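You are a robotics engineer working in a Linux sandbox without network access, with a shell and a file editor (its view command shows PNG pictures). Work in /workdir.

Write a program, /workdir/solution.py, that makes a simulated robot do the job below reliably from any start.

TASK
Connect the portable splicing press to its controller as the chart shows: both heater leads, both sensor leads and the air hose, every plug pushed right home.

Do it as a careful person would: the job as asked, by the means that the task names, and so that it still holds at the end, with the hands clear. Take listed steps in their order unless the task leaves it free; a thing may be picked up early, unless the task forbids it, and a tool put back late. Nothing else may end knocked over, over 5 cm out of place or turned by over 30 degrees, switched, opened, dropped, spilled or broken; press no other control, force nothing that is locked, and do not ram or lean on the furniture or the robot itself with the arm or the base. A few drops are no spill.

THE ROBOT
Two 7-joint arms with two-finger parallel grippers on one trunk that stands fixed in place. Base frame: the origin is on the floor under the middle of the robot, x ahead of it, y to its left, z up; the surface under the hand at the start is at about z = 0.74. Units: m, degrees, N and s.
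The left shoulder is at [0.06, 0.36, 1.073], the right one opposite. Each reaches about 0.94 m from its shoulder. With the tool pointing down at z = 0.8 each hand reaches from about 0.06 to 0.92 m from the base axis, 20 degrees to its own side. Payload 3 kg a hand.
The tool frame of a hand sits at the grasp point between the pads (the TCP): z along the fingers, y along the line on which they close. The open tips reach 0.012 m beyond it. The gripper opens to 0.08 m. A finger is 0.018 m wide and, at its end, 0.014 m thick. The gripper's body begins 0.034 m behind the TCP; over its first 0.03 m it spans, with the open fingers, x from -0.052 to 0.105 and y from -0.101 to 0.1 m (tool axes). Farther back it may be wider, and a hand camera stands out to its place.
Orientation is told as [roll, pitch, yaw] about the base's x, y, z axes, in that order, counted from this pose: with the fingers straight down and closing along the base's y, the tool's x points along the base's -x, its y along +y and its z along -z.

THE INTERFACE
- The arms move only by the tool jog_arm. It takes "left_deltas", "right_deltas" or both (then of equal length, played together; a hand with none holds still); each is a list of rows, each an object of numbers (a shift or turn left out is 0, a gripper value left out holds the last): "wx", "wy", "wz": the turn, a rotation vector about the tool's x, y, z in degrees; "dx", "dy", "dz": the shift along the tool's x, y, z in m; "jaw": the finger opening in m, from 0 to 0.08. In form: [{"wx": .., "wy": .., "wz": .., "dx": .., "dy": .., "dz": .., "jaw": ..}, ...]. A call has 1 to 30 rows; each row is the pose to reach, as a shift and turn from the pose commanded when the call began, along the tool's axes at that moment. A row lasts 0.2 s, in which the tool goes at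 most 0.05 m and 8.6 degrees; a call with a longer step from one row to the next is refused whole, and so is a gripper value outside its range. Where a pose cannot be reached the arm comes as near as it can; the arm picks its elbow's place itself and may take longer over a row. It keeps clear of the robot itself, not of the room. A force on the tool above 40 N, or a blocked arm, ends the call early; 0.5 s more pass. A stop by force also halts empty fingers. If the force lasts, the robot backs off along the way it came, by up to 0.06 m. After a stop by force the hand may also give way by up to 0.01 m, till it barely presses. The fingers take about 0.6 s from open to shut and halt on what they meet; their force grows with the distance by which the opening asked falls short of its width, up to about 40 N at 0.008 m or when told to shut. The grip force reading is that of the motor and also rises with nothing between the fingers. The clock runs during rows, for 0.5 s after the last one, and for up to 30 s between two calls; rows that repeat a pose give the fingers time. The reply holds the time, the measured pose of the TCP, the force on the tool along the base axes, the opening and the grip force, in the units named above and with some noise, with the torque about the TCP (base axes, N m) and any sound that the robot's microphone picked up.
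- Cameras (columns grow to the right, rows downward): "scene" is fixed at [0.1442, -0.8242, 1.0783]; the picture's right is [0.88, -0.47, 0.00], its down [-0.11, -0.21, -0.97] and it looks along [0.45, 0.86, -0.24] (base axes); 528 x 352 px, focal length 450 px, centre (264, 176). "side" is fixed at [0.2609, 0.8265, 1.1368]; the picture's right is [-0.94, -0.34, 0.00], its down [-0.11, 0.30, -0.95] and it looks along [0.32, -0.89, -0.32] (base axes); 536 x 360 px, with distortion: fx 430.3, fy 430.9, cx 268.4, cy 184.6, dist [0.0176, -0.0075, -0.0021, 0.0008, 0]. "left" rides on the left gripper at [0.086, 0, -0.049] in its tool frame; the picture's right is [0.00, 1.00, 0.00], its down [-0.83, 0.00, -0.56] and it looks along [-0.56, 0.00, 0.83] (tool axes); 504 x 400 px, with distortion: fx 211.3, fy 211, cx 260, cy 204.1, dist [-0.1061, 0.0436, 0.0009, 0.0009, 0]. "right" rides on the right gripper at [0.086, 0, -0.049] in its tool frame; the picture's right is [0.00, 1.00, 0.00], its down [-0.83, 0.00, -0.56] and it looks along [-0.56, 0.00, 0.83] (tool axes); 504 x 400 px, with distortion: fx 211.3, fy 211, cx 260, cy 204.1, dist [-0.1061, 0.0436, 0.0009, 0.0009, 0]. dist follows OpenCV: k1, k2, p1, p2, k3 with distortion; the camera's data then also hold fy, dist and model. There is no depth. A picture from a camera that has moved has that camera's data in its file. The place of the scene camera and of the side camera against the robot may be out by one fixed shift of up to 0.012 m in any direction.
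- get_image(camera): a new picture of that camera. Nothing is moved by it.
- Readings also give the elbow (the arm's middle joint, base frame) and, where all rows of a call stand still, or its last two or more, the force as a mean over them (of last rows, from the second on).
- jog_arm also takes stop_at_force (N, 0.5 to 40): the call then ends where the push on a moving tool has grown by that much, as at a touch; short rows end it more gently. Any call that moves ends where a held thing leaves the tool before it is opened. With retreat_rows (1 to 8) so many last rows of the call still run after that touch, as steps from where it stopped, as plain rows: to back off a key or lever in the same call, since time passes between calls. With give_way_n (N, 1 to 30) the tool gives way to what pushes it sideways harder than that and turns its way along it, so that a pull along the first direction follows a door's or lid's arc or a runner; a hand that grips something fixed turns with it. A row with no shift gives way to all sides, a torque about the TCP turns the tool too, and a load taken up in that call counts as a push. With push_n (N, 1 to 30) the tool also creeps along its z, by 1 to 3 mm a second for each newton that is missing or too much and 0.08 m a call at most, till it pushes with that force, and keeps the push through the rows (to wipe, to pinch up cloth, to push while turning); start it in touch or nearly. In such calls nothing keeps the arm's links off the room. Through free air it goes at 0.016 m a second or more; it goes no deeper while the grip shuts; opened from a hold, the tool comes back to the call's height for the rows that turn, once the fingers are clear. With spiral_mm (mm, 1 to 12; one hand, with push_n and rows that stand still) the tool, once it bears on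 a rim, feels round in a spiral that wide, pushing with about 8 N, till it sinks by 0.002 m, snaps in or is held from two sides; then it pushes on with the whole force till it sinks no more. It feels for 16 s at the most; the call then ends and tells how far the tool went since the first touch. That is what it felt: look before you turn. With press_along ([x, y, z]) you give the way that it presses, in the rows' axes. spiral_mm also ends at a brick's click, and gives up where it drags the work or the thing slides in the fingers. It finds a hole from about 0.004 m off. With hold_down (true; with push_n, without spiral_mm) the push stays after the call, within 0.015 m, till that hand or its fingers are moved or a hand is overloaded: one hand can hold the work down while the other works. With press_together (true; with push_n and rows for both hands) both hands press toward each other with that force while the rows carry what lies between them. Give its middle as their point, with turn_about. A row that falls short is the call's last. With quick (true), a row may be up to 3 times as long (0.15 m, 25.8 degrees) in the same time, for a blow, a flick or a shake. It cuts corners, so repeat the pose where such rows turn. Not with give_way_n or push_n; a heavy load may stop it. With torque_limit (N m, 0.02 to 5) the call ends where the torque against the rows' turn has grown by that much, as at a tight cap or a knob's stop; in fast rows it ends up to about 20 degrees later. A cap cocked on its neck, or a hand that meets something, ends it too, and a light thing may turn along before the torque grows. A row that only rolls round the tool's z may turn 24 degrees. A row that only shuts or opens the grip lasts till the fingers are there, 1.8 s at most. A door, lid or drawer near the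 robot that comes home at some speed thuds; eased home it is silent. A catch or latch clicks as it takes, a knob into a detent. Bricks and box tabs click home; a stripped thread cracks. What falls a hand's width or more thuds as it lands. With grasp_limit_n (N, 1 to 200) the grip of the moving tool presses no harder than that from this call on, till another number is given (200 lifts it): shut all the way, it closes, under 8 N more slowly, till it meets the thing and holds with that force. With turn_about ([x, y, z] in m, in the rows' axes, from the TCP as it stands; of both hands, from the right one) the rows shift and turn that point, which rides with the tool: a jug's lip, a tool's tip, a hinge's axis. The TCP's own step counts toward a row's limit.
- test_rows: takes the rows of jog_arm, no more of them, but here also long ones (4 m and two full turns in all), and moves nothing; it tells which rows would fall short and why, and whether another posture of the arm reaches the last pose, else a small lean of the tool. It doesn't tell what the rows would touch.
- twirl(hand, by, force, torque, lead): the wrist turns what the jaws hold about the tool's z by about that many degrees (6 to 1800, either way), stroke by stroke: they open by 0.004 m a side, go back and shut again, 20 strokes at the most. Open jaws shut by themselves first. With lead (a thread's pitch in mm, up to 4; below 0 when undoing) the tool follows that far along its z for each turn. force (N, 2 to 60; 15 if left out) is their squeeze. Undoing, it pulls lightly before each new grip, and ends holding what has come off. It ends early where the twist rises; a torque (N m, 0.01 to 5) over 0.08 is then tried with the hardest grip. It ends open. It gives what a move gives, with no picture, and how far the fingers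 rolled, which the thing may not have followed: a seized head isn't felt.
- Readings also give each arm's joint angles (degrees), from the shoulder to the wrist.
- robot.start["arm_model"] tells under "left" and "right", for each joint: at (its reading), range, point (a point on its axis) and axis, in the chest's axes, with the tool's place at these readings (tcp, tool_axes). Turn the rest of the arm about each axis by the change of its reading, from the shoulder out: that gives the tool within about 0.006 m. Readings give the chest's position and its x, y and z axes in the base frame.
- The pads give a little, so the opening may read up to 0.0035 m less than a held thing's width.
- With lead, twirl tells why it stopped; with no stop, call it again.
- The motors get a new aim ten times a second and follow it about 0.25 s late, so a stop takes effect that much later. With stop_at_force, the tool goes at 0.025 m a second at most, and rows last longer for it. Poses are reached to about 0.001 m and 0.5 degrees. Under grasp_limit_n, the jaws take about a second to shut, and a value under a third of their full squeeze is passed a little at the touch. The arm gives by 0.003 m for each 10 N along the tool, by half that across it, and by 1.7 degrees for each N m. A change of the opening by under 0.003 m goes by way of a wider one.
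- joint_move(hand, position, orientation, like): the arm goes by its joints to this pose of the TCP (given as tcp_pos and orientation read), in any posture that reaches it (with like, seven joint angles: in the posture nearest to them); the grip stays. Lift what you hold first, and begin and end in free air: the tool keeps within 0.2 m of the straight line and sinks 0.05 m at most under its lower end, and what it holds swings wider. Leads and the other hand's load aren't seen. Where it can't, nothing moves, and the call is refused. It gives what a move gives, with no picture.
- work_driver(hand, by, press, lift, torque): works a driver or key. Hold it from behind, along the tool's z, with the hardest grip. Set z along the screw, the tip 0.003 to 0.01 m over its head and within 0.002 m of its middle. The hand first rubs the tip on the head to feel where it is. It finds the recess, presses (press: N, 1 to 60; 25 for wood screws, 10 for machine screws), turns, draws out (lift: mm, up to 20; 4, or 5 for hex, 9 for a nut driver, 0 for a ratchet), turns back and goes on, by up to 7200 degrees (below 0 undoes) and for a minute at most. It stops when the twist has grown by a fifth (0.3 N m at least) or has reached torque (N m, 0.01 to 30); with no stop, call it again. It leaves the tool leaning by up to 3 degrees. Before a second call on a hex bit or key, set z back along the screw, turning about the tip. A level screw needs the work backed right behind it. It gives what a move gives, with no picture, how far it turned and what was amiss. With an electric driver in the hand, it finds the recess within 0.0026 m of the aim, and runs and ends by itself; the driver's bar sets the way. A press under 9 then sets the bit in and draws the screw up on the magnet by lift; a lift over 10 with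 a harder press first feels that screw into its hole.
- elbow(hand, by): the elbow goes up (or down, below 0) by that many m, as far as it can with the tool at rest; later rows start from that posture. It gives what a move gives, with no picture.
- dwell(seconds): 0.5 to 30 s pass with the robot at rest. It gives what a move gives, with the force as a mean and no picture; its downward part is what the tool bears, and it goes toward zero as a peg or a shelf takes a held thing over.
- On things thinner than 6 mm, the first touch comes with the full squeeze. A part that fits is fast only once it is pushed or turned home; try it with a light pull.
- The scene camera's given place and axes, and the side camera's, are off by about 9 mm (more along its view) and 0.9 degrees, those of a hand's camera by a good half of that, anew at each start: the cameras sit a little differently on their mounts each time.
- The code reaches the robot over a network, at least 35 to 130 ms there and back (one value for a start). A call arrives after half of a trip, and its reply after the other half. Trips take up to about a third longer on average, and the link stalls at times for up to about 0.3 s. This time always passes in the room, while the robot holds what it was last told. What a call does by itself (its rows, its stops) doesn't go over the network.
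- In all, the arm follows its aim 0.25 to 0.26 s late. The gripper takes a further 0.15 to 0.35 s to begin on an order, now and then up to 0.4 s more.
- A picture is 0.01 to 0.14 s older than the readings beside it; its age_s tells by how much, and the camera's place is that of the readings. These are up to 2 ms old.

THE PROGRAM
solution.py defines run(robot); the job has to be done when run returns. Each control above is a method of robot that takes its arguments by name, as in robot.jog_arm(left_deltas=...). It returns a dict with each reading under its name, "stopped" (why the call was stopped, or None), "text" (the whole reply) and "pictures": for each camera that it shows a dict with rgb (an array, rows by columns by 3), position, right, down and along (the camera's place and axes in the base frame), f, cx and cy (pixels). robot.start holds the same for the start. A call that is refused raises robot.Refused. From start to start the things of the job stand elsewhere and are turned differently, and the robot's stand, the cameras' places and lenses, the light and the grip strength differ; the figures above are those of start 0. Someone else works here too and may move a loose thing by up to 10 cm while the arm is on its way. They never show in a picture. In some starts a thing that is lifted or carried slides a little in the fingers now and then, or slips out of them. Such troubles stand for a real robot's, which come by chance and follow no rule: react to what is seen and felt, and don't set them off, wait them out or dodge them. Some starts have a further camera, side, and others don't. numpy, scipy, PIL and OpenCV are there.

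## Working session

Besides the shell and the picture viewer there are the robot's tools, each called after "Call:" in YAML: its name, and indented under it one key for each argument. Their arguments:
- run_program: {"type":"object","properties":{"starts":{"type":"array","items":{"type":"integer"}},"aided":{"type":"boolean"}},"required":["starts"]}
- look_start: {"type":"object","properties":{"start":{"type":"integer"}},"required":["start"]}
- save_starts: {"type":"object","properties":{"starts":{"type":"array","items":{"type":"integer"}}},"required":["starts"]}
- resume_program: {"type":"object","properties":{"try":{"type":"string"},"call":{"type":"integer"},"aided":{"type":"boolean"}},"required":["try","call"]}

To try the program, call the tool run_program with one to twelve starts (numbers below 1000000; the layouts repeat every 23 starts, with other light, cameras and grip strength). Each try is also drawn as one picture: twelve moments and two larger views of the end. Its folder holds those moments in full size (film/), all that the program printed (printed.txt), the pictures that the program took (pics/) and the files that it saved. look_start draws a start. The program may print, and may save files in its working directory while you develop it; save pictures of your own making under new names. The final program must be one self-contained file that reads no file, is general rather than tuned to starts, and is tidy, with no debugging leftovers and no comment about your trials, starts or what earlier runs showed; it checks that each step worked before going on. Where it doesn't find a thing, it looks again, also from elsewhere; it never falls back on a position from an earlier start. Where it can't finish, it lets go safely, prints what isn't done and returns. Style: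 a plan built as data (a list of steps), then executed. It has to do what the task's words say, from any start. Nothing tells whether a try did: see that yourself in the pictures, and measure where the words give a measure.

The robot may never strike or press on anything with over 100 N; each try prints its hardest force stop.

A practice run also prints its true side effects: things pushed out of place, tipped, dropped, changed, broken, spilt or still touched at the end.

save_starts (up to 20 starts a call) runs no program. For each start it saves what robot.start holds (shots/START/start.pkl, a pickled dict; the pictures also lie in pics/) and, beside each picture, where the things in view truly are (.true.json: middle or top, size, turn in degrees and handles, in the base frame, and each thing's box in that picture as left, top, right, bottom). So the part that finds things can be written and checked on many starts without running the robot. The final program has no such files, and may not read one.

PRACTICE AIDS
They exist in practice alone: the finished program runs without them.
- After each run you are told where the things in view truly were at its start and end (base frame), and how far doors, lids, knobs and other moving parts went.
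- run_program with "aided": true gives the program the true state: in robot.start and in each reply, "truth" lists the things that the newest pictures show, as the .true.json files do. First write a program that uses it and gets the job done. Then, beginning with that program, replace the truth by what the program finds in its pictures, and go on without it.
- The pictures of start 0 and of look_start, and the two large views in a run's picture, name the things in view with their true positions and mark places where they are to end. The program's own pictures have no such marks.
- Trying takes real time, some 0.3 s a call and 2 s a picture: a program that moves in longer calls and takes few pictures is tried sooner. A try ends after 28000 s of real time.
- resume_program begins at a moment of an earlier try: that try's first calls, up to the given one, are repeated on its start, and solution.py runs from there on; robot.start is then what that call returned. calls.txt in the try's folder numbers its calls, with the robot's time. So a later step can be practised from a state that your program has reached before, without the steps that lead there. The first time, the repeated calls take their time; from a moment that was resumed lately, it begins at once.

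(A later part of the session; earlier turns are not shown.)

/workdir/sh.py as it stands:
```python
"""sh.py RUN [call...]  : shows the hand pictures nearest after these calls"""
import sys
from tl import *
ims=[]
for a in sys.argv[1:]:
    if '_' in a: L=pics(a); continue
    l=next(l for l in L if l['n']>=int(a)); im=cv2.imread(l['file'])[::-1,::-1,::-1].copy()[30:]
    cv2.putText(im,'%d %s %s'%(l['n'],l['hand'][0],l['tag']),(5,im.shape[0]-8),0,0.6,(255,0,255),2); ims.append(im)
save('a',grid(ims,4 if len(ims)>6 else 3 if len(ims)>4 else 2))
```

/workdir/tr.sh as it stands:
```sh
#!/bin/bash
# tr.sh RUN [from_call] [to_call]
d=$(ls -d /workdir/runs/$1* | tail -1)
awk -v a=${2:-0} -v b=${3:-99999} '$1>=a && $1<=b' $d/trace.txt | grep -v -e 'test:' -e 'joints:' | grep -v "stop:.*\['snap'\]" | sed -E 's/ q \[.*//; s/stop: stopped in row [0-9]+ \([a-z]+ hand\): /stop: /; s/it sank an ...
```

Call:
run_program:
  starts: [37,40,66,44,46,54,57,85,50,76,48,64]
  aided: true

```text
start 37: the program ran to its end; ended at 856 s after 522 calls; force stops 1, the hardest at 40 N; side effects: none; picture: runs/022_start37/film.png
truly, at the start (base frame, m): red heater lead middle [0.519, 0.163, 0.745]; red heater plug middle [0.517, 0.46, 0.75], turned -179.0 degrees; red heater plug middle [0.524, -0.133, 0.75], turned 2.0 degrees; black heater lead middle [0.449, 0.115, 0.745]; black heater plug middle [0.439, 0.411, 0.75], turned 1.0 degrees; black heater plug middle [0.454, -0.181, 0.75], turned -179.0 degrees; blue air hose middle [0.499, -0.015, 0.747]; blue air plug middle [0.582, 0.264, 0.748], turned 158.0 degrees; blue air plug middle [0.453, -0.304, 0.748], turned -10.0 degrees; green sensor lead middle [0.393, 0.143, 0.743]; green sensor plug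 middle [0.393, 0.436, 0.747], turned 0.0 degrees; green sensor plug middle [0.393, -0.151, 0.747], turned 180.0 degrees; yellow sensor lead middle [0.534, -0.026, 0.743]; yellow sensor plug middle [0.495, 0.262, 0.747], turned -4.0 degrees; yellow sensor plug middle [0.582, -0.314, 0.747], turned -172.0 degrees; press controller middle [0.693, -0.038, 0.806], turned -90.0 degrees
truly, at the end (base frame, m): red heater lead middle [0.579, 0.225, 0.806]; red heater plug middle [0.638, 0.382, 0.84], turned -67.0 degrees; red heater plug middle [0.671, 0.066, 0.818], turned 146.0 degrees; black heater lead middle [0.583, 0.174, 0.82]; black heater plug middle [0.641, 0.332, 0.785], turned -82.0 degrees; black heater plug middle [0.671, 0.014, 0.818], turned 166.0 degrees; blue air hose middle [0.592, 0.131, 0.846]; blue air plug middle [0.646, 0.277, 0.88], turned 68.0 degrees; blue air plug middle [0.672, -0.038, 0.815], turned 139.0 degrees; green sensor lead middle [0.592, 0.078, 0.804]; green sensor plug middle [0.649, 0.222, 0.84], turned 68.0 degrees; green sensor plug middle [0.671, -0.09, 0.815], turned 165.0 degrees; yellow sensor lead middle [0.581, 0.039, 0.792]; yellow sensor plug middle [0.652, 0.173, 0.785], turned -88.0 degrees; yellow sensor plug middle [0.671, -0.142, 0.815], turned 165.0 degrees
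seated 10 pops 0 real 1398

start 40: the program ran to its end; ended at 620 s after 363 calls; force stops 0; side effects: none; picture: runs/022_start40/film.png
truly, at the start (base frame, m): red heater lead middle [0.657, 0.151, 0.747]; red heater plug middle [0.734, 0.432, 0.75], turned -6.0 degrees; red heater plug middle [0.491, -0.082, 0.75], turned 135.0 degrees; black heater lead middle [0.545, 0.04, 0.744]; black heater plug middle [0.548, 0.336, 0.75], turned -1.0 degrees; black heater plug middle [0.542, -0.257, 0.75], turned 180.0 degrees; blue air hose middle [0.648, -0.002, 0.744]; blue air plug middle [0.65, 0.292, 0.748], turned 179.0 degrees; blue air plug middle [0.645, -0.295, 0.748], turned 175.0 degrees; green sensor lead middle [0.516, -0.036, 0.743]; green sensor plug middle [0.528, 0.257, 0.747], turned -2.0 degrees; green sensor plug middle [0.504, -0.33, 0.747], turned 177.0 degrees; yellow sensor lead middle [0.594, 0.04, 0.743]; yellow sensor plug middle [0.592, 0.333, 0.747], turned 0.0 degrees; yellow sensor plug middle [0.595, -0.254, 0.747], turned -180.0 degrees; portable splicing press middle [0.81, 0.203, 0.824], turned -77.0 degrees
truly, at the end (base frame, m): red heater lead middle [0.684, 0.124, 0.816]; red heater plug middle [0.713, 0.288, 0.84], turned -74.0 degrees; red heater plug middle [0.795, -0.018, 0.818], turned 147.0 degrees; black heater lead middle [0.7, 0.074, 0.831]; black heater plug middle [0.724, 0.24, 0.785], turned -74.0 degrees; black heater plug middle [0.796, -0.07, 0.818], turned 172.0 degrees; blue air hose middle [0.701, 0.04, 0.832]; blue air plug middle [0.739, 0.187, 0.88], turned 56.0 degrees; blue air plug middle [0.797, -0.122, 0.815], turned 135.0 degrees; green sensor lead middle [0.704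, -0.017, 0.8]; green sensor plug middle [0.752, 0.133, 0.84], turned 88.0 degrees; green sensor plug middle [0.798, -0.174, 0.815], turned 168.0 degrees; yellow sensor lead middle [0.702, -0.044, 0.798]; yellow sensor plug middle [0.763, 0.085, 0.785], turned -77.0 degrees; yellow sensor plug middle [0.799, -0.227, 0.815], turned 179.0 degrees
seated 10 pops 0 real 1090

start 66: the program ran to its end; ended at 763 s after 438 calls; force stops 0; side effects: none; picture: runs/022_start66/film.png
truly, at the start (base frame, m): red heater lead middle [0.575, 0.107, 0.744]; red heater plug middle [0.57, 0.404, 0.75], turned 1.0 degrees; red heater plug middle [0.58, -0.189, 0.75], turned -179.0 degrees; black heater lead middle [0.495, 0.127, 0.744]; black heater plug middle [0.49, 0.423, 0.75], turned 1.0 degrees; black heater plug middle [0.499, -0.17, 0.75], turned -179.0 degrees; blue air hose middle [0.62, 0.011, 0.745]; blue air plug middle [0.629, 0.303, 0.748], turned 179.0 degrees; blue air plug middle [0.64, -0.282, 0.748], turned 3.0 degrees; green sensor lead middle [0.427, -0.026, 0.743]; green sensor plug middle [0.425, 0.268, 0.747], turned 0.0 degrees; green sensor plug middle [0.428, -0.319, 0.747], turned -180.0 degrees; yellow sensor lead middle [0.634, -0.081, 0.743]; yellow sensor plug middle [0.686, 0.207, 0.747], turned -10.0 degrees; yellow sensor plug middle [0.587, -0.368, 0.747], turned -179.0 degrees; portable splicing press middle [0.786, 0.192, 0.824], turned -94.0 degrees
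truly, at the end (base frame, m): red heater lead middle [0.641, 0.132, 0.823]; red heater plug middle [0.718, 0.302, 0.84], turned -91.0 degrees; red heater plug middle [0.724, -0.052, 0.818], turned 133.0 degrees; black heater lead middle [0.661, 0.078, 0.842]; black heater plug middle [0.714, 0.252, 0.784], turned -77.0 degrees; black heater plug middle [0.722, -0.104, 0.818], turned -177.0 degrees; blue air hose middle [0.66, 0.04, 0.84]; blue air plug middle [0.713, 0.197, 0.879], turned 69.0 degrees; blue air plug middle [0.72, -0.156, 0.815], turned 132.0 degrees; green sensor lead middle [0.65, -0.014, 0.804]; green sensor plug middle [0.709, 0.142, 0.84], turned 65.0 degrees; green sensor plug middle [0.717, -0.208, 0.815], turned 160.0 degrees; yellow sensor lead middle [0.676, -0.055, 0.825]; yellow sensor plug middle [0.706, 0.093, 0.785], turned 84.0 degrees; yellow sensor plug middle [0.714, -0.26, 0.815], turned -18.0 degrees
seated 10 pops 0 real 1287

start 44: the program ran to its end; ended at 413 s after 289 calls; force stops 0; side effects: none; picture: runs/022_start44/film.png
truly, at the start (base frame, m): red heater lead middle [0.586, 0.12, 0.746]; red heater plug middle [0.578, 0.416, 0.75], turned 1.0 degrees; red heater plug middle [0.585, -0.176, 0.75], turned -179.0 degrees; black heater lead middle [0.496, 0.123, 0.744]; black heater plug middle [0.503, 0.419, 0.75], turned -1.0 degrees; black heater plug middle [0.489, -0.174, 0.75], turned 179.0 degrees; blue air hose middle [0.652, 0.028, 0.744]; blue air plug middle [0.647, 0.322, 0.748], turned -179.0 degrees; blue air plug middle [0.657, -0.265, 0.748], turned -179.0 degrees; green sensor lead middle [0.438, 0.067, 0.743]; green sensor plug middle [0.442, 0.36, 0.747], turned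 -1.0 degrees; green sensor plug middle [0.434, -0.227, 0.747], turned 179.0 degrees; yellow sensor lead middle [0.586, 0.126, 0.743]; yellow sensor plug middle [0.625, 0.417, 0.747], turned -7.0 degrees; yellow sensor plug middle [0.549, -0.165, 0.747], turned 173.0 degrees; portable splicing press middle [0.768, 0.258, 0.824], turned -102.0 degrees
truly, at the end (base frame, m): red heater lead middle [0.584, 0.12, 0.745]; red heater plug middle [0.578, 0.416, 0.75], turned 1.0 degrees; red heater plug middle [0.585, -0.176, 0.75], turned -180.0 degrees; black heater lead middle [0.537, 0.147, 0.753]; black heater plug middle [0.705, 0.327, 0.785], turned -110.0 degrees; black heater plug middle [0.487, -0.137, 0.75], turned 180.0 degrees; blue air hose middle [0.666, 0.023, 0.744]; blue air plug middle [0.678, 0.317, 0.748], turned 179.0 degrees; blue air plug middle [0.657, -0.271, 0.748], turned -179.0 degrees; green sensor lead middle [0.508, 0.054, 0.762]; green sensor plug middle [0.685, 0.219, 0.839], turned 5.0 degrees; green sensor plug middle [0.432, -0.217, 0.747], turned 179.0 degrees; yellow sensor lead middle [0.573, 0.086, 0.753]; yellow sensor plug middle [0.675, 0.17, 0.785], turned -101.0 degrees; yellow sensor plug middle [0.546, -0.168, 0.747], turned 174.0 degrees; portable splicing press middle [0.768, 0.258, 0.824], turned -102.0 degrees
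FAILED 7 the blue plug would not go into the press
seated 3 pops 0 real 561

start 46: the program ran to its end; ended at 665 s after 386 calls; force stops 0; side effects: none; picture: runs/022_start46/film.png
truly, at the start (base frame, m): red heater lead middle [0.647, 0.095, 0.749]; red heater plug middle [0.655, 0.388, 0.75], turned 7.0 degrees; red heater plug middle [0.579, -0.192, 0.75], turned 163.0 degrees; black heater lead middle [0.499, 0.056, 0.745]; black heater plug middle [0.488, 0.353, 0.75], turned 2.0 degrees; black heater plug middle [0.508, -0.24, 0.75], turned -173.0 degrees; blue air hose middle [0.618, -0.013, 0.744]; blue air plug middle [0.602, 0.276, 0.748], turned -8.0 degrees; blue air plug middle [0.633, -0.302, 0.748], turned -6.0 degrees; green sensor lead middle [0.501, -0.137, 0.743]; green sensor plug middle [0.445, 0.151, 0.747], turned 11.0 degrees; green sensor plug middle [0.557, -0.425, 0.747], turned -169.0 degrees; yellow sensor lead middle [0.588, -0.138, 0.743]; yellow sensor plug middle [0.536, 0.151, 0.747], turned 10.0 degrees; yellow sensor plug middle [0.638, -0.426, 0.747], turned -170.0 degrees; portable splicing press middle [0.74, 0.147, 0.824], turned -100.0 degrees
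truly, at the end (base frame, m): red heater lead middle [0.633, 0.094, 0.812]; red heater plug middle [0.684, 0.263, 0.84], turned -99.0 degrees; red heater plug middle [0.715, -0.091, 0.818], turned 80.0 degrees; black heater lead middle [0.632, 0.042, 0.827]; black heater plug middle [0.675, 0.214, 0.785], turned -98.0 degrees; black heater plug middle [0.716, -0.143, 0.818], turned 166.0 degrees; blue air hose middle [0.633, -0.002, 0.837]; blue air plug middle [0.668, 0.159, 0.879], turned 64.0 degrees; blue air plug middle [0.716, -0.195, 0.815], turned 133.0 degrees; green sensor lead middle [0.637, -0.062, 0.806]; green sensor plug middle [0.659, 0.105, 0.84], turned -96.0 degrees; green sensor plug middle [0.717, -0.247, 0.815], turned 161.0 degrees; yellow sensor lead middle [0.627, -0.112, 0.794]; yellow sensor plug middle [0.65, 0.056, 0.785], turned -106.0 degrees; yellow sensor plug middle [0.718, -0.299, 0.815], turned 165.0 degrees
seated 10 pops 0 real 1098

start 54: the program ran to its end; ended at 946 s after 541 calls; force stops 0; side effects: none; picture: runs/022_start54/film.png
truly, at the start (base frame, m): red heater lead middle [0.625, 0.111, 0.744]; red heater plug middle [0.654, 0.406, 0.75], turned -6.0 degrees; red heater plug middle [0.596, -0.184, 0.75], turned 174.0 degrees; black heater lead middle [0.542, 0.001, 0.745]; black heater plug middle [0.5, 0.294, 0.75], turned -173.0 degrees; black heater plug middle [0.59, -0.291, 0.75], turned 9.0 degrees; blue air hose middle [0.631, -0.083, 0.744]; blue air plug middle [0.664, 0.208, 0.748], turned 173.0 degrees; blue air plug middle [0.597, -0.375, 0.748], turned 173.0 degrees; green sensor lead middle [0.441, 0.022, 0.743]; green sensor plug middle [0.426, 0.315, 0.747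], turned 3.0 degrees; green sensor plug middle [0.456, -0.271, 0.747], turned -177.0 degrees; yellow sensor lead middle [0.546, -0.091, 0.743]; yellow sensor plug middle [0.53, 0.2, 0.747], turned -168.0 degrees; yellow sensor plug middle [0.558, -0.383, 0.747], turned -178.0 degrees; portable splicing press middle [0.764, 0.138, 0.824], turned -91.0 degrees
truly, at the end (base frame, m): red heater lead middle [0.634, 0.071, 0.813]; red heater plug middle [0.69, 0.244, 0.84], turned -88.0 degrees; red heater plug middle [0.741, -0.096, 0.818], turned 147.0 degrees; black heater lead middle [0.658, 0.026, 0.832]; black heater plug middle [0.689, 0.194, 0.785], turned 86.0 degrees; black heater plug middle [0.737, -0.148, 0.818], turned -138.0 degrees; blue air hose middle [0.661, -0.013, 0.834]; blue air plug middle [0.692, 0.139, 0.88], turned 85.0 degrees; blue air plug middle [0.733, -0.2, 0.815], turned 130.0 degrees; green sensor lead middle [0.652, -0.072, 0.803]; green sensor plug middle [0.691, 0.084, 0.84], turned -39.0 degrees; green sensor plug middle [0.729, -0.252, 0.815], turned 160.0 degrees; yellow sensor lead middle [0.639, -0.115, 0.79]; yellow sensor plug middle [0.69, 0.034, 0.785], turned 120.0 degrees; yellow sensor plug middle [0.724, -0.304, 0.815], turned 164.0 degrees
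seated 10 pops 0 real 1529

start 57: the program ran to its end; ended at 669 s after 416 calls; force stops 1, the hardest at 40 N; side effects: none; picture: runs/022_start57/film.png
truly, at the start (base frame, m): red heater lead middle [0.626, 0.043, 0.744]; red heater plug middle [0.636, 0.34, 0.75], turned -2.0 degrees; red heater plug middle [0.617, -0.254, 0.75], turned -180.0 degrees; black heater lead middle [0.614, -0.096, 0.747]; black heater plug middle [0.548, 0.193, 0.75], turned -170.0 degrees; black heater plug middle [0.694, -0.382, 0.75], turned 16.0 degrees; blue air hose middle [0.681, -0.114, 0.745]; blue air plug middle [0.656, 0.174, 0.748], turned -162.0 degrees; blue air plug middle [0.626, -0.398, 0.748], turned -176.0 degrees; green sensor lead middle [0.515, 0.083, 0.743]; green sensor plug middle [0.541, 0.376, 0.747], turned -5.0 degrees; green sensor plug middle [0.49, -0.209, 0.747], turned 175.0 degrees; yellow sensor lead middle [0.58, -0.063, 0.743]; yellow sensor plug middle [0.604, 0.23, 0.747], turned -5.0 degrees; yellow sensor plug middle [0.557, -0.355, 0.747], turned 175.0 degrees; portable splicing press middle [0.808, 0.153, 0.824], turned -87.0 degrees
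truly, at the end (base frame, m): red heater lead middle [0.676, 0.067, 0.818]; red heater plug middle [0.726, 0.253, 0.84], turned -82.0 degrees; red heater plug middle [0.784, -0.097, 0.818], turned 159.0 degrees; black heater lead middle [0.701, 0.023, 0.823]; black heater plug middle [0.729, 0.203, 0.785], turned -83.0 degrees; black heater plug middle [0.794, -0.148, 0.818], turned -167.0 degrees; blue air hose middle [0.704, -0.007, 0.837]; blue air plug middle [0.735, 0.149, 0.88], turned 91.0 degrees; blue air plug middle [0.804, -0.199, 0.815], turned 132.0 degrees; green sensor lead middle [0.712, -0.074, 0.809]; green sensor plug middle [0.739, 0.094, 0.84], turned -82.0 degrees; green sensor plug middle [0.814, -0.25, 0.815], turned 146.0 degrees; yellow sensor lead middle [0.711, -0.112, 0.803]; yellow sensor plug middle [0.742, 0.044, 0.785], turned -87.0 degrees; yellow sensor plug middle [0.824, -0.301, 0.815], turned 177.0 degrees
seated 10 pops 0 real 1186

start 85: the program ran to its end; ended at 1215 s after 740 calls; force stops 7, the hardest at 49 N; side effects: none; picture: runs/022_start85/film.png
truly, at the start (base frame, m): red heater lead middle [0.617, 0.055, 0.747]; red heater plug middle [0.627, 0.351, 0.75], turned -2.0 degrees; red heater plug middle [0.569, -0.235, 0.75], turned 162.0 degrees; black heater lead middle [0.595, -0.074, 0.745]; black heater plug middle [0.547, 0.219, 0.75], turned -171.0 degrees; black heater plug middle [0.64, -0.367, 0.75], turned 6.0 degrees; blue air hose middle [0.73, -0.123, 0.744]; blue air plug middle [0.669, 0.164, 0.748], turned -168.0 degrees; blue air plug middle [0.791, -0.41, 0.748], turned -168.0 degrees; green sensor lead middle [0.481, 0.039, 0.743]; green sensor plug middle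 [0.48, 0.332, 0.747], turned 0.0 degrees; green sensor plug middle [0.482, -0.255, 0.747], turned -180.0 degrees; yellow sensor lead middle [0.589, -0.074, 0.743]; yellow sensor plug middle [0.584, 0.219, 0.747], turned 1.0 degrees; yellow sensor plug middle [0.593, -0.368, 0.747], turned -179.0 degrees; portable splicing press middle [0.818, 0.196, 0.824], turned -78.0 degrees
truly, at the end (base frame, m): red heater lead middle [0.596, -0.07, 0.789]; red heater plug middle [0.401, -0.074, 0.625], turned 146.0 degrees; red heater plug middle [0.78, -0.026, 0.821], turned 169.0 degrees; black heater lead middle [0.664, 0.047, 0.804]; black heater plug middle [0.72, 0.216, 0.784], turned -66.0 degrees; black heater plug middle [0.778, -0.077, 0.818], turned 171.0 degrees; blue air hose middle [0.708, -0.014, 0.852]; blue air plug middle [0.738, 0.164, 0.88], turned -55.0 degrees; blue air plug middle [0.775, -0.129, 0.815], turned 127.0 degrees; green sensor lead middle [0.695, -0.098, 0.822]; green sensor plug middle [0.757, 0.113, 0.84], turned -72.0 degrees; green sensor plug middle [0.771, -0.181, 0.816], turned 102.0 degrees; yellow sensor lead middle [0.714, -0.077, 0.796]; yellow sensor plug middle [0.773, 0.066, 0.785], turned -80.0 degrees; yellow sensor plug middle [0.769, -0.233, 0.815], turned -77.0 degrees
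seated 10 pops 1 real 2727

start 50: the program ran to its end; ended at 727 s after 474 calls; force stops 0; side effects: none; picture: runs/022_start50/film.png
truly, at the start (base frame, m): red heater lead middle [0.708, 0.141, 0.746]; red heater plug middle [0.698, 0.435, 0.75], turned -1.0 degrees; red heater plug middle [0.672, -0.147, 0.75], turned 163.0 degrees; black heater lead middle [0.585, 0.086, 0.745]; black heater plug middle [0.605, 0.381, 0.75], turned -5.0 degrees; black heater plug middle [0.595, -0.21, 0.75], turned -171.0 degrees; blue air hose middle [0.721, -0.002, 0.747]; blue air plug middle [0.712, 0.29, 0.748], turned -170.0 degrees; blue air plug middle [0.684, -0.291, 0.748], turned -13.0 degrees; green sensor lead middle [0.597, 0.195, 0.743]; green sensor plug middle [0.575, 0.483, 0.747], turned -176.0 degrees; green sensor plug middle [0.62, -0.093, 0.747], turned -8.0 degrees; yellow sensor lead middle [0.673, 0.023, 0.743]; yellow sensor plug middle [0.621, 0.308, 0.747], turned 5.0 degrees; yellow sensor plug middle [0.731, -0.261, 0.747], turned 178.0 degrees; press controller middle [0.841, -0.092, 0.806], turned -86.0 degrees
truly, at the end (base frame, m): red heater lead middle [0.63, 0.189, 0.772]; red heater plug middle [0.772, 0.357, 0.84], turned -98.0 degrees; red heater plug middle [0.624, -0.091, 0.751], turned -51.0 degrees; black heater lead middle [0.607, 0.12, 0.755]; black heater plug middle [0.765, 0.308, 0.785], turned 16.0 degrees; black heater plug middle [0.587, -0.165, 0.75], turned -172.0 degrees; blue air hose middle [0.634, 0.11, 0.779]; blue air plug middle [0.761, 0.253, 0.879], turned -89.0 degrees; blue air plug middle [0.639, -0.159, 0.748], turned -177.0 degrees; green sensor lead middle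 [0.626, 0.142, 0.776]; green sensor plug middle [0.754, 0.199, 0.84], turned -77.0 degrees; green sensor plug middle [0.591, -0.098, 0.747], turned -5.0 degrees; yellow sensor lead middle [0.656, -0.012, 0.753]; yellow sensor plug middle [0.748, 0.149, 0.785], turned -90.0 degrees; yellow sensor plug middle [0.757, -0.264, 0.747], turned -154.0 degrees; press controller middle [0.841, -0.092, 0.806], turned -86.0 degrees
FAILED 9 the red plug would not go into the controller
seated 5 pops 0 real 1236

start 76: the program ran to its end; ended at 706 s after 404 calls; force stops 0; side effects: none; picture: runs/022_start76/film.png
truly, at the start (base frame, m): red heater lead middle [0.7, -0.077, 0.745]; red heater plug middle [0.682, 0.216, 0.75], turned -6.0 degrees; red heater plug middle [0.73, -0.369, 0.75], turned -179.0 degrees; black heater lead middle [0.604, -0.063, 0.744]; black heater plug middle [0.606, 0.234, 0.75], turned -1.0 degrees; black heater plug middle [0.6, -0.359, 0.75], turned 179.0 degrees; blue air hose middle [0.714, 0.003, 0.744]; blue air plug middle [0.728, 0.297, 0.748], turned 179.0 degrees; blue air plug middle [0.692, -0.289, 0.748], turned 179.0 degrees; green sensor lead middle [0.569, -0.14, 0.743]; green sensor plug middle [0.568, 0.153, 0.747], turned 0.0 degrees; green sensor plug middle [0.57, -0.434, 0.747], turned -180.0 degrees; yellow sensor lead middle [0.642, -0.03, 0.743]; yellow sensor plug middle [0.642, 0.263, 0.747], turned 0.0 degrees; yellow sensor plug middle [0.642, -0.324, 0.747], turned 180.0 degrees; portable splicing press middle [0.853, 0.172, 0.824], turned -76.0 degrees
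truly, at the end (base frame, m): red heater lead middle [0.733, 0.083, 0.812]; red heater plug middle [0.754, 0.256, 0.839], turned -73.0 degrees; red heater plug middle [0.828, -0.071, 0.818], turned 135.0 degrees; black heater lead middle [0.752, 0.014, 0.831]; black heater plug middle [0.766, 0.207, 0.784], turned -63.0 degrees; black heater plug middle [0.828, -0.123, 0.818], turned 159.0 degrees; blue air hose middle [0.753, 0.009, 0.816]; blue air plug middle [0.781, 0.155, 0.88], turned 104.0 degrees; blue air plug middle [0.828, -0.174, 0.815], turned 177.0 degrees; green sensor lead middle [0.741, -0.054, 0.806]; green sensor plug middle [0.795, 0.102, 0.84], turned 100.0 degrees; green sensor plug middle [0.828, -0.227, 0.815], turned 163.0 degrees; yellow sensor lead middle [0.761, -0.073, 0.814]; yellow sensor plug middle [0.807, 0.053, 0.785], turned -76.0 degrees; yellow sensor plug middle [0.828, -0.279, 0.815], turned -148.0 degrees
seated 10 pops 0 real 1280

start 48: the program ran to its end; ended at 1035 s after 677 calls; force stops 2, the hardest at 40 N; side effects: none; picture: runs/022_start48/film.png
truly, at the start (base frame, m): red heater lead middle [0.553, 0.171, 0.745]; red heater plug middle [0.568, 0.467, 0.75], turned 175.0 degrees; red heater plug middle [0.545, -0.125, 0.75], turned -3.0 degrees; black heater lead middle [0.442, 0.111, 0.745]; black heater plug middle [0.447, 0.408, 0.75], turned -1.0 degrees; black heater plug middle [0.419, -0.184, 0.75], turned 174.0 degrees; blue air hose middle [0.579, 0.097, 0.745]; blue air plug middle [0.577, 0.391, 0.748], turned -180.0 degrees; blue air plug middle [0.579, -0.197, 0.748], turned -8.0 degrees; green sensor lead middle [0.422, -0.018, 0.743]; green sensor plug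 middle [0.383, 0.273, 0.747], turned 8.0 degrees; green sensor plug middle [0.461, -0.308, 0.747], turned -177.0 degrees; yellow sensor lead middle [0.581, -0.061, 0.745]; yellow sensor plug middle [0.638, 0.142, 0.763], turned 65.0 degrees; yellow sensor plug middle [0.616, -0.348, 0.747], turned 6.0 degrees; press controller middle [0.697, -0.06, 0.806], turned -90.0 degrees
truly, at the end (base frame, m): red heater lead middle [0.573, 0.213, 0.822]; red heater plug middle [0.632, 0.38, 0.84], turned -86.0 degrees; red heater plug middle [0.675, 0.043, 0.818], turned 145.0 degrees; black heater lead middle [0.599, 0.16, 0.842]; black heater plug middle [0.633, 0.33, 0.785], turned -70.0 degrees; black heater plug middle [0.675, -0.009, 0.818], turned -167.0 degrees; blue air hose middle [0.599, 0.121, 0.838]; blue air plug middle [0.637, 0.275, 0.879], turned 85.0 degrees; blue air plug middle [0.675, -0.06, 0.815], turned 134.0 degrees; green sensor lead middle [0.585, 0.066, 0.802]; green sensor plug middle [0.638, 0.22, 0.84], turned -85.0 degrees; green sensor plug middle [0.675, -0.113, 0.815], turned 141.0 degrees; yellow sensor lead middle [0.624, 0.011, 0.821]; yellow sensor plug middle [0.639, 0.17, 0.785], turned 86.0 degrees; yellow sensor plug middle [0.676, -0.165, 0.815], turned -163.0 degrees
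seated 10 pops 0 real 1623

start 64: the program ran to its end; ended at 793 s after 463 calls; force stops 1, the hardest at 40 N; side effects: none; picture: runs/022_start64/film.png
truly, at the start (base frame, m): red heater lead middle [0.569, 0.049, 0.749]; red heater plug middle [0.629, 0.34, 0.75], turned -17.0 degrees; red heater plug middle [0.515, -0.244, 0.75], turned 170.0 degrees; black heater lead middle [0.496, 0.022, 0.744]; black heater plug middle [0.525, 0.317, 0.75], turned -6.0 degrees; black heater plug middle [0.467, -0.274, 0.75], turned 174.0 degrees; blue air hose middle [0.57, -0.108, 0.746]; blue air plug middle [0.57, 0.183, 0.748], turned 173.0 degrees; blue air plug middle [0.578, -0.399, 0.748], turned -6.0 degrees; green sensor lead middle [0.426, -0.155, 0.743]; green sensor plug middle [0.424, 0.138, 0.747], turned 0.0 degrees; green sensor plug middle [0.428, -0.449, 0.747], turned -180.0 degrees; yellow sensor lead middle [0.564, -0.127, 0.743]; yellow sensor plug middle [0.666, 0.14, 0.747], turned -29.0 degrees; yellow sensor plug middle [0.52, -0.413, 0.747], turned 169.0 degrees; portable splicing press middle [0.739, 0.127, 0.824], turned -92.0 degrees
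truly, at the end (base frame, m): red heater lead middle [0.599, 0.067, 0.826]; red heater plug middle [0.668, 0.235, 0.84], turned 89.0 degrees; red heater plug middle [0.691, -0.118, 0.818], turned -73.0 degrees; black heater lead middle [0.618, 0.012, 0.839]; black heater plug middle [0.666, 0.185, 0.785], turned -86.0 degrees; black heater plug middle [0.684, -0.17, 0.818], turned -161.0 degrees; blue air hose middle [0.612, -0.028, 0.838]; blue air plug middle [0.667, 0.13, 0.88], turned -89.0 degrees; blue air plug middle [0.679, -0.221, 0.815], turned 128.0 degrees; green sensor lead middle [0.606, -0.083, 0.804]; green sensor plug middle [0.665, 0.075, 0.84], turned -34.0 degrees; green sensor plug middle [0.674, -0.273, 0.815], turned 154.0 degrees; yellow sensor lead middle [0.621, -0.141, 0.803]; yellow sensor plug middle [0.663, 0.025, 0.785], turned 86.0 degrees; yellow sensor plug middle [0.668, -0.325, 0.815], turned 161.0 degrees
seated 10 pops 0 real 1346
```

```bash
cd /workdir && python ts.py 022 420
```

```text
37 |28:Py Lb Cy 40N@66 Ly Cy Fy Pg Pk Pb Pr Cr |295:Ck Fk* Cb Cg |465:Cy Ly Fy
40 Py |52:Pg Lg Fg Pk |122:Pb Lb Fb |172:Pr Lr Fr Cr Ck Cb Cg Cy
44 Py Pg |78:Pk Lb !miss Lb Cb Lb Fk |168:Pb !room* FAILED
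46 Py Pg Pk |107:Pb Lb Fb |166:Pr Lr Fr |212:Cr Lb Fr Ck Cb Cg |328:Cy Ly Fy
48 |28:Py !lost !lost Cy Cy !miss Cy Cy Fy 40N@276 x !lay_down Fy |312:Pg Fg 40N@329 Pk |366:Pb Lb Lb Fb Pr |468:Cr Lb Fr* Ck Cb Cg Cy
50 |28:Py Cy Fy Pg |102:Pk Cb* !down Lb Fk Pb Pr |253:Cr Cr* !down Cr !down Fr Cr Lr Cr !down Cr Cr !down FAILED
54 |28:Py Lb Cy Fy Pg Pk |143:Pb Lb Fb Pr Cr |247:Ck Ck Cb Fk |313:Cb Lb Fb Cg |388:Cy Fy !short !lost Cy? !miss Ly Fy
57 Py Pg |81:Pk Lb Fk Pb Pr |187:Cr Fr Fr !met Fr 40N@247 Fr Ck Cb |330:Cg !lost Fg Cy
64 |26:Py Cy 40N@43 Fy !miss Fy Pg Pk |150:Pb Lb Fb |200:Pr Lr Fr |246:Cr Fr* Ck |357:Cb Lb Fb Cg Cy
66 |28:Py Ly* Fy Pg Pk Pb Pr |214:Cr Lb Fr |260:Ck Lb Fk |303:Cb Cb Fb Cg |381:Cy Ly Fy
76 |27:Py Cy Fy Pg Pk |123:Pb Lb Fb |173:Pr Fr !down !travel Fr !down Fr Cr Ck Cb Cg |346:Cy Ly Fy
85 HOOK Lb |72:Py Cy !down !lost Cy Ly* Fy Pg |260:Pk Ck? !down Ck? Fk Pb Pr Cr |421:Ck Cb !met* POP MOVED Fk |479:Cb Ly !miss Lb Fb |546:Cg Cg? !miss !lost Fg |611:Cy !met* Cy !miss Cy Fy
```

```bash
cd /workdir; ./tr.sh 022_start85 421 480 | cut -c1-170; ./tr.sh 022_start85 690 800 | cut -c1-170 | tail -12; echo; ./tr.sh 022_start44 78 190 | cut -c1-170
```

```text
421 STEP 10 connect controller black
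431 grip blue [0.741,-0.067] -76 r3.5 t1 face -17 skew 59 lean 30 jaw 43 cost 5.7 [(90,0)]
439 picked firm=False w 4.6 [-119.7,-3.0,87.5]
443 stop: touch [] [0.6071,-0.0015,0.867] [4.6,1.0,-1.1]
443 TROUBLE travel the hand met something on its way
446 stop: the force on the tool passed its limit at 49 N (the readings are from after the [] [0.5989,-0.0553,0.9679] [4.1,5.1,-5.1]
446 TROUBLE travel the hand met something on its way
448 stop: touch [] [0.5981,-0.0532,0.9743] [6.2,7.2,-7.2]
449 stop: the force on the tool passed its limit at 49 N (the readings are from after the [] [0.5967,-0.0669,0.9669] [7.2,9.5,-9.1]
449 TROUBLE travel the hand met something on its way
451 stop: touch [] [0.5941,-0.0633,0.9753] [6.3,9.2,-9.5]
452 stop: the force on the tool passed its limit at 48 N (the readings are from after the [] [0.5935,-0.0801,0.9692] [7.9,9.0,-8.1]
452 TROUBLE travel the hand met something on its way
454 stop: None ['pop'] [0.5889,-0.0821,0.9979] [7.4,1.3,-6.4]
456 MOVED controller [-15.2,-0.9,0.0] 7.2
463 grip black [0.584,-0.316] -86 firm r10.0 t5 face 94 skew 0 lean -39 jaw 33 cost 0.0 [(90,0)]
469 picked firm=True w 18.4 [10.2,0.3,20.5]
470 lifted up/lat/fwd [-0.0,-0.0,0.0] tilt 90
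476 mouth up/lat/fwd [0.0,-1.0,0.0] tilt 1
477 insert True [-0.6,0.9,-1.7] w 18.6
479 STEP 11 connect controller blue
719 stop: SANK [] [0.7675,-0.2294,0.8255] [1.0,-0.1,0.8]
720 jam up/lat/fwd [1.0,0.0,-2.0] tilt 1
724 jam up/lat/fwd [1.0,0.0,-2.0] tilt 1
729 mouth up/lat/fwd [1.0,0.0,-2.0] tilt 2
730 insert True [-1.4,2.0,2.2] w 12.5
732 STEP 14 inspect controller
735 seated 10
735 STEP 15 inspect press
738 seated 10
738 STEP 26 park left
739 STEP 27 park right
740 END

78 STEP 6 connect press black
87 grip blue [0.647,0.32] 92 r8.0 t2 face -10 skew 78 lean 30 jaw 80 cost 7.4 [(90,0)]
92 TROUBLE pick the fingers missed the blue plug
104 grip blue [0.678,0.314] 92 RAKE r8.0 t4 face -24 skew 64 lean 30 jaw 0 cost 6.1 [(90,0)]
108 stop: touch [] [0.6838,0.3076,0.7707] [-0.2,-0.1,2.9]
110 raked [0.641,0.326,0.811]
119 grip blue [0.678,0.315] 92 RAKE r3.5 t1 face -24 skew 65 lean 30 jaw 0 cost 7.4 [(90,0)]
125 stop: touch [] [0.6797,0.3167,0.7709] [0.2,-0.8,0.9]
127 raked [0.642,0.332,0.81]
137 grip blue [0.677,0.315] 92 RAKE r8.0 t4 face -24 skew 65 lean 30 jaw 0 cost 8.8 [(90,0)]
141 stop: touch [] [0.6836,0.3084,0.7708] [0.6,-0.5,0.5]
143 raked [0.641,0.328,0.811]
152 grip black [0.503,0.418] 89 firm r10.0 t5 face 89 skew 0 lean 30 jaw 33 cost 0.0 [(90,0)]
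157 picked firm=True w 18.7 [-18.6,0.4,21.3]
158 lifted up/lat/fwd [0.0,1.0,-0.0] tilt 90
165 mouth up/lat/fwd [0.0,1.0,-0.0] tilt 90
166 insert True [-0.8,-0.5,1.6] w 18.6
168 STEP 7 connect press blue
177 TROUBLE choose_grip there is no room to grip the blue plug
187 TROUBLE choose_grip there is no room to grip the blue plug
```

```bash
cd /workdir && python sh.py 022_start85 423 431 445 455 730 735 022_start44 80 170
```

```text
(no output)
```

View /workdir/v/a.png

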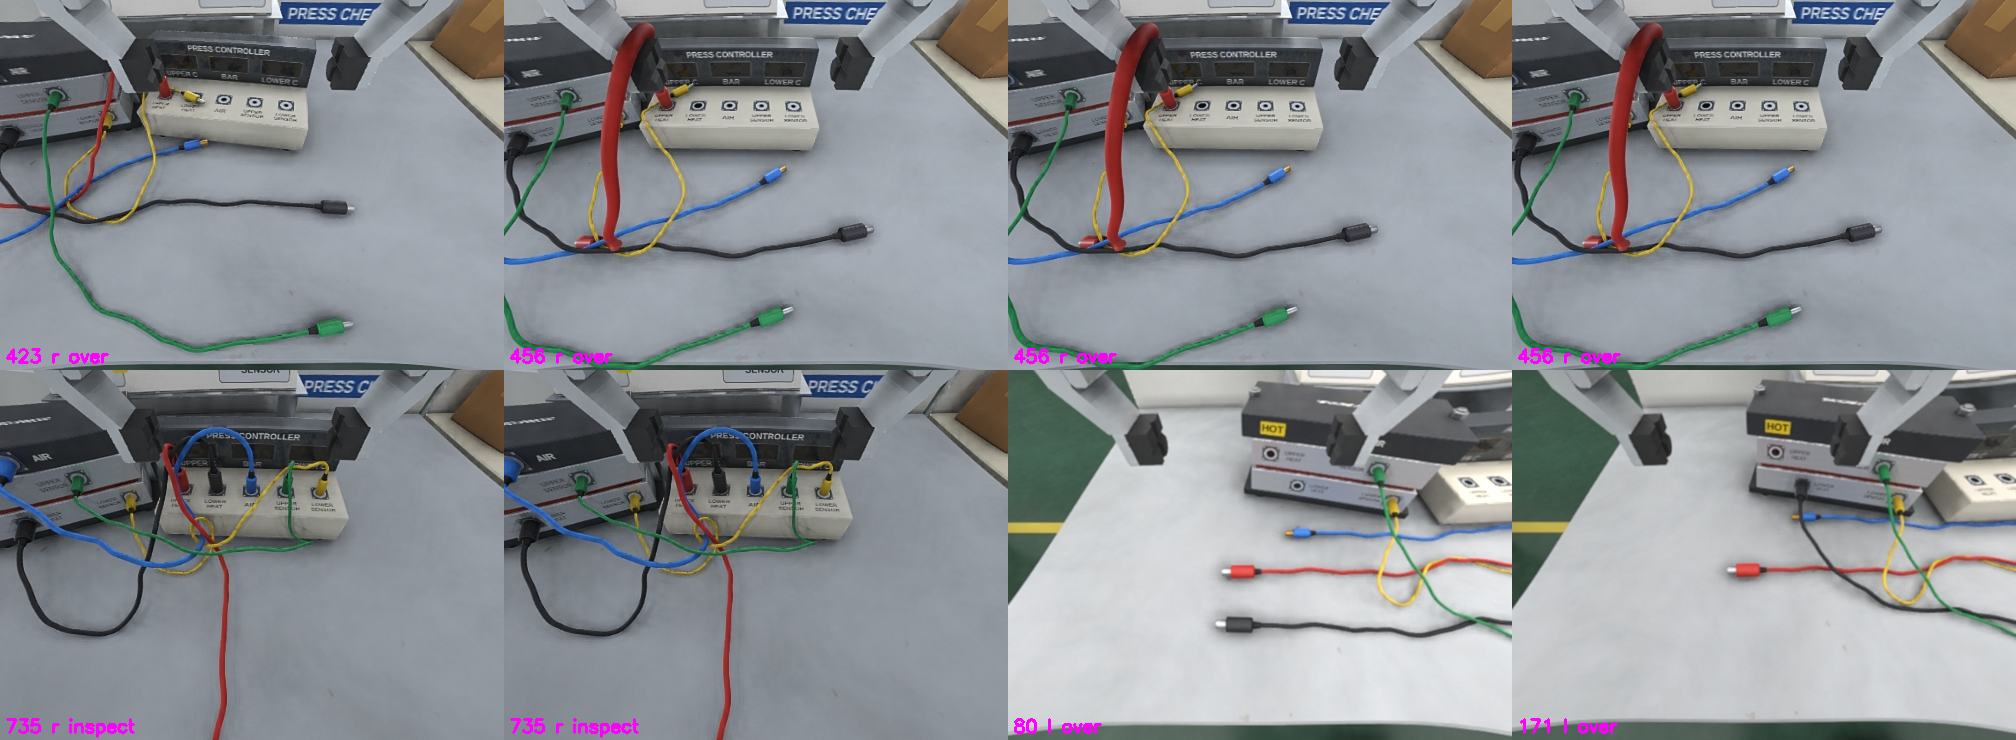

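```bash
cd /workdir && ./tr.sh 022_start50 253 480 | grep -v "stop: touch" | cut -c1-150; python sh.py 022_start50 30 104 255 290 330 370 410 460
```

```text
253 STEP 9 connect controller red
264 grip red [0.645,-0.096] -86 r3.5 t1 face -83 skew 3 lean 0 jaw 18 cost 8.0 [(90,0)]
272 picked firm=False w 8.5 [-117.1,-0.0,9.1]
276 laid [0.644,0.004] face -83
285 grip red [0.645,-0.093] -89 r3.5 t1 face 99 skew 8 lean 0 jaw 18 cost 8.6 [(90,0)]
293 picked firm=False w 9.1 [111.9,0.7,8.7]
297 laid [0.646,0.004] face 99
306 grip red [0.651,-0.092] -89 r3.5 t1 face -62 skew 27 lean 0 jaw 28 cost 9.5 [(90,0)]
313 picked firm=False w 5.7 [-113.4,1.1,9.1]
317 laid [0.649,0.005] face -62
326 grip red [0.665,-0.087] -85 r3.5 t1 face -59 skew 26 lean 0 jaw 28 cost 10.0 [(93,1)]
331 picked firm=False w 5.3 [-61.9,0.8,9.6]
335 laid [0.659,-0.043] face -59
344 grip red [0.669,-0.084] -81 r3.5 t1 face -81 skew -0 lean 0 jaw 18 cost 10.9 [(93,1)]
350 TROUBLE pick the fingers did not get down round the red plug
361 grip red [0.669,-0.083] -81 r3.5 t1 face 97 skew -2 lean 0 jaw 18 cost 11.5 [(93,1)]
364 TROUBLE pick the fingers did not get down round the red plug
375 grip red [0.67,-0.083] -82 firm r10.0 t7 face 108 skew 10 lean -39 jaw 33 cost 2.8 [(93,1)]
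381 picked firm=False w 18.4 [8.2,0.5,24.9]
385 laid [0.668,-0.08] face 109
394 grip red [0.666,-0.083] -82 r3.5 t1 face -55 skew 27 lean 30 jaw 29 cost 12.9 [(96,2)]
401 picked firm=False w 9.5 [-114.5,0.5,80.3]
405 laid [0.642,0.038] face -55
414 grip red [0.67,-0.081] -84 r10.0 t2 face 44 skew -52 lean 0 jaw 80 cost 13.4 [(91,0)]
419 picked firm=False w 37.5 [10.9,-12.8,9.4]
423 laid [0.671,-0.081] face 44
432 grip red [0.667,-0.085] -82 PITCH 7 z1 r3.5 t1 face 104 skew 6 lean 0 jaw 18 cost 14.4 [(95,2)]
438 TROUBLE pick the fingers did not get down round the red plug
449 grip red [0.667,-0.085] -82 PITCH 6 z1 r3.5 t1 face 69 skew -29 lean 0 jaw 43 cost 14.9 [(95,2)]
455 picked firm=False w 9.1 [96.9,0.1,12.1]
459 laid [0.65,-0.006] face 69
468 grip red [0.624,-0.09] -90 PITCH 7 z1 r3.5 t1 face -86 skew 4 lean 0 jaw 18 cost 14.2 [(96,2)]
472 TROUBLE pick the fingers did not get down round the red plug
474 FAILED the red plug would not go into the controller
474 END
```

View /workdir/v/a.png

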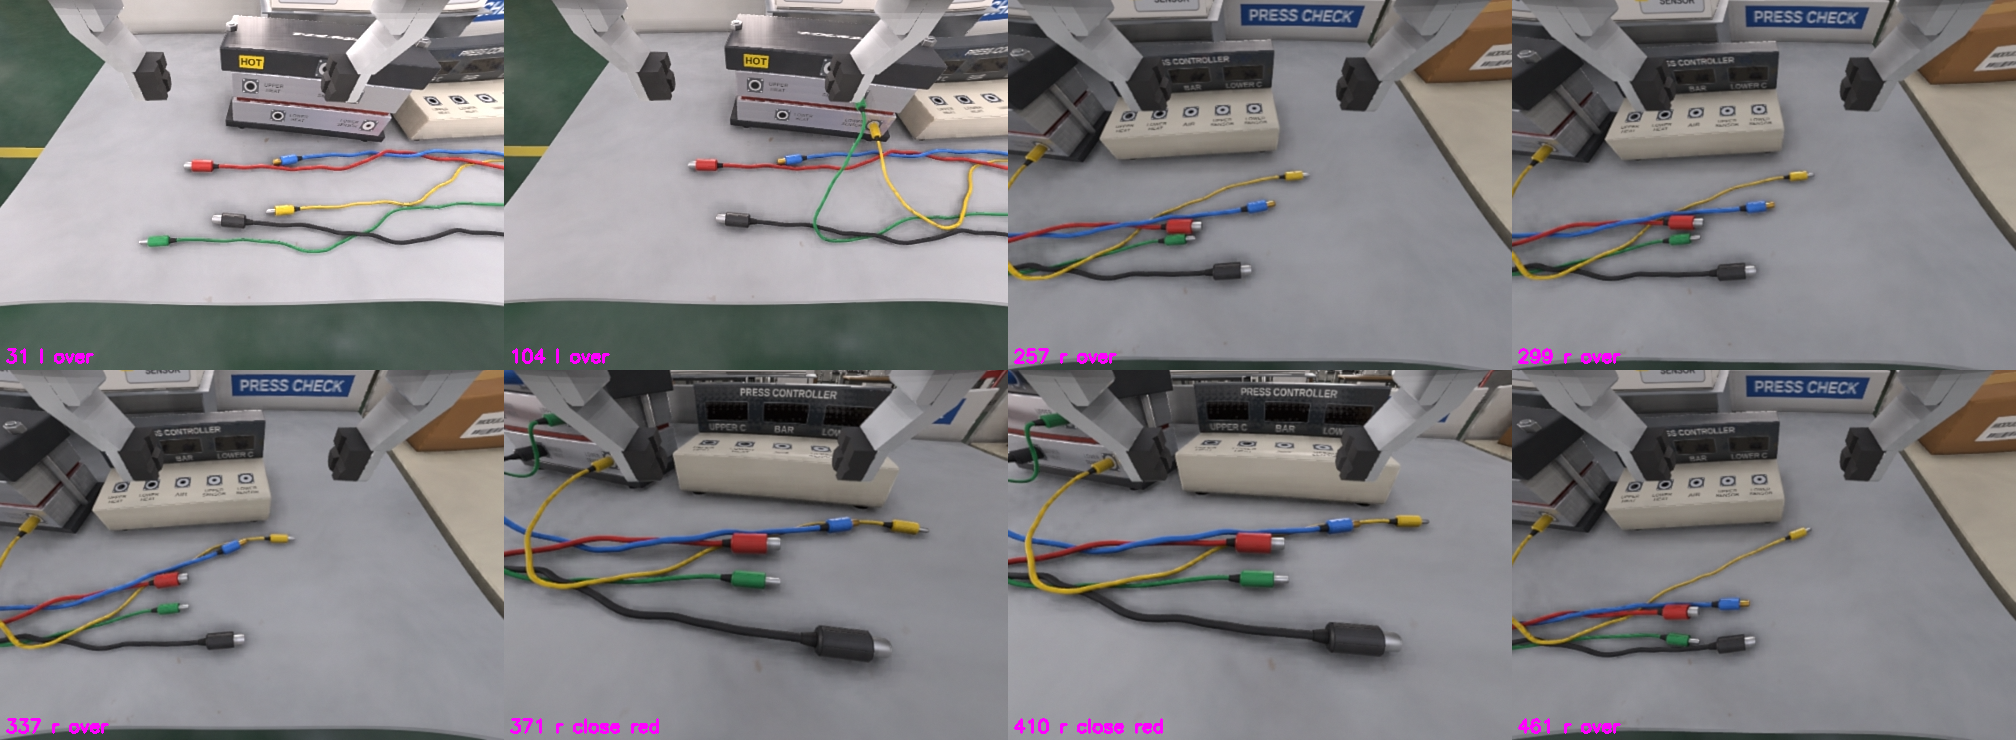

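```bash
cd /workdir && grep -h -B3 "passed its limit" runs/022_start{37,57,48,64}/trace.txt | grep -v "test:" | cut -c1-175 | sed 's/(the readings are from after the//; s/the force on the tool passed its limit//' ; ./tr.sh 022_start57 187 260 | cut -c1-150; ./tr.sh 022_start85 611 680 | cut -c1-150 | head -12; python sh.py 022_start85 738 613 022_start57 205 230
```

```text
  51   75.0   laid [0.485, 0.344] face 78
  53   84.0    joints: left [137.0, 25.0, -133.0, 152.0, 24.0, 49.0, -16.0] -> [-10.0, -18.0, 12.0, 152.0, 5.0, 46.0, -1.0] 5.0s
  61   91.1   grip yellow [0.494, 0.26] 86  r2.2 t1 face -85 skew 9 lean 0 jaw 15 cost 4.5 [(90, 0)]
  66  100.6    stop: stopped in row 6 (left hand):  at 40 N   [] [0.4958, 0.1384, 0.7522] [0.0, 0.1, 1.4]
--
 227  353.5   TROUBLE travel the hand met something on its way
 238  367.0   grip red [0.603, -0.188] -81 firm r10.0 t7 face 69 skew -30 lean -39 jaw 52 cost 3.7 [(90, 0)]
 245  382.1   picked firm=False w 21.7 [9.3, -0.1, 23.7]
 247  385.5    stop: stopped in row 5 (right hand):  at 40 N  [] [0.6065, -0.1837, 0.7648] [0.1, 0.4, 0.4
--
 271  323.8    mouth up/lat/fwd [-9.0, 6.0, -7.0] tilt 46
 272  329.5    stop: stopped in row 3 (left hand): it sank and bears again, or is held from two sides; the commanded pose is now th [] [0.6375, 0.165, 0.7968] [-1.5, -0.5, -0.
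 273  329.5    jam up/lat/fwd [-14.0, 4.0, -16.0] tilt 11
 276  337.1    stop: stopped in row 3 (left hand):  at 40 N   [] [0.6376, 0.1638, 0.7969] [-1.6, 0.0, 0.3
--
 324  410.2   grip green [0.383, 0.271] 98 firm r7.0 t2 face 88 skew -10 lean 30 jaw 32 cost 0.1 [(90, 0)]
 329  420.0    stop: stopped in row 6 (left hand):  at 40 N   [] [0.3839, 0.2608, 0.7551] [-0.1, 0.5, 0.8
--
  22   32.0    joints: left [72.0, 25.0, -37.0, 104.0, 18.0, 57.0, 28.0] -> [38.0, 20.0, 1.0, 105.0, -0.0, 55.0, 39.0] 1.9s
  26   37.9 STEP 4 connect press yellow
  36   49.4   grip yellow [0.664, 0.139] 59 PITCH -4 z-1  r2.2 t1 face 17 skew -42 lean 30 jaw 41 cost 4.8 [(90, 0)]
  43   61.1    stop: stopped in row 1 (left hand):  at 40 N   [] [0.6246, 0.0764, 0.7551] [-1.1, 0.0, -0.
187 STEP 9 connect controller red
198 grip red [0.615,-0.234] -87 firm r10.0 t7 face 113 skew 20 lean -39 jaw 44 cost 2.1 [(90,0)]
202 stop: touch [] [0.6133,-0.2293,0.7655] [0.6,-0.3,2.9]
204 picked firm=False w 17.2 [6.9,1.0,25.8]
210 laid [0.61,-0.172] face 101
219 grip red [0.61,-0.178] -77 firm r10.0 t7 face 93 skew -10 lean -39 jaw 38 cost 2.1 [(90,0)]
226 picked firm=False w 21.3 [9.1,0.2,24.0]
227 stop: touch [] [0.6109,-0.1735,0.7907] [0.0,-0.3,-0.7]
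227 TROUBLE travel the hand met something on its way
238 grip red [0.603,-0.188] -81 firm r10.0 t7 face 69 skew -30 lean -39 jaw 52 cost 3.7 [(90,0)]
245 picked firm=False w 21.7 [9.3,-0.1,23.7]
247 stop: the force on the tool passed its limit at 40 N (the readings are from after the [] [0.6065,-0.1837,0.7648] [0.1,0.4,0.4]
249 laid [0.606,-0.184] face 68
258 grip red [0.578,-0.225] -91 firm r10.0 t7 face 109 skew 20 lean -39 jaw 44 cost 3.7 [(90,0)]
611 STEP 13 connect controller yellow
619 stop: the force on the tool passed its limit at 43 N (the readings are from after th [] [0.6592,0.1279,0.8944] [-8.2,3.2,-0.1]
619 TROUBLE travel the hand met something on its way
628 stop: the force on the tool passed its limit at 46 N (the readings are from after th [] [0.6564,0.1355,0.8903] [-5.5,5.8,-1.8]
628 TROUBLE travel the hand met something on its way
637 stop: the force on the tool passed its limit at 49 N (the readings are from after th [] [0.6572,0.1348,0.893] [-5.7,3.8,-0.7]
637 TROUBLE travel the hand met something on its way
646 stop: the force on the tool passed its limit at 48 N (the readings are from after th [] [0.6568,0.1349,0.8921] [-5.1,6.1,-1.2]
646 TROUBLE travel the hand met something on its way
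660 grip yellow [0.689,0.138] 8 r2.2 t1 face 12 skew 4 lean 0 jaw 16 cost 3.5 [(90,0)]
662 stop: touch [] [0.6316,0.1332,0.7561] [-0.5,-1.4,1.6]
664 TROUBLE pick the fingers missed the yellow plug
```

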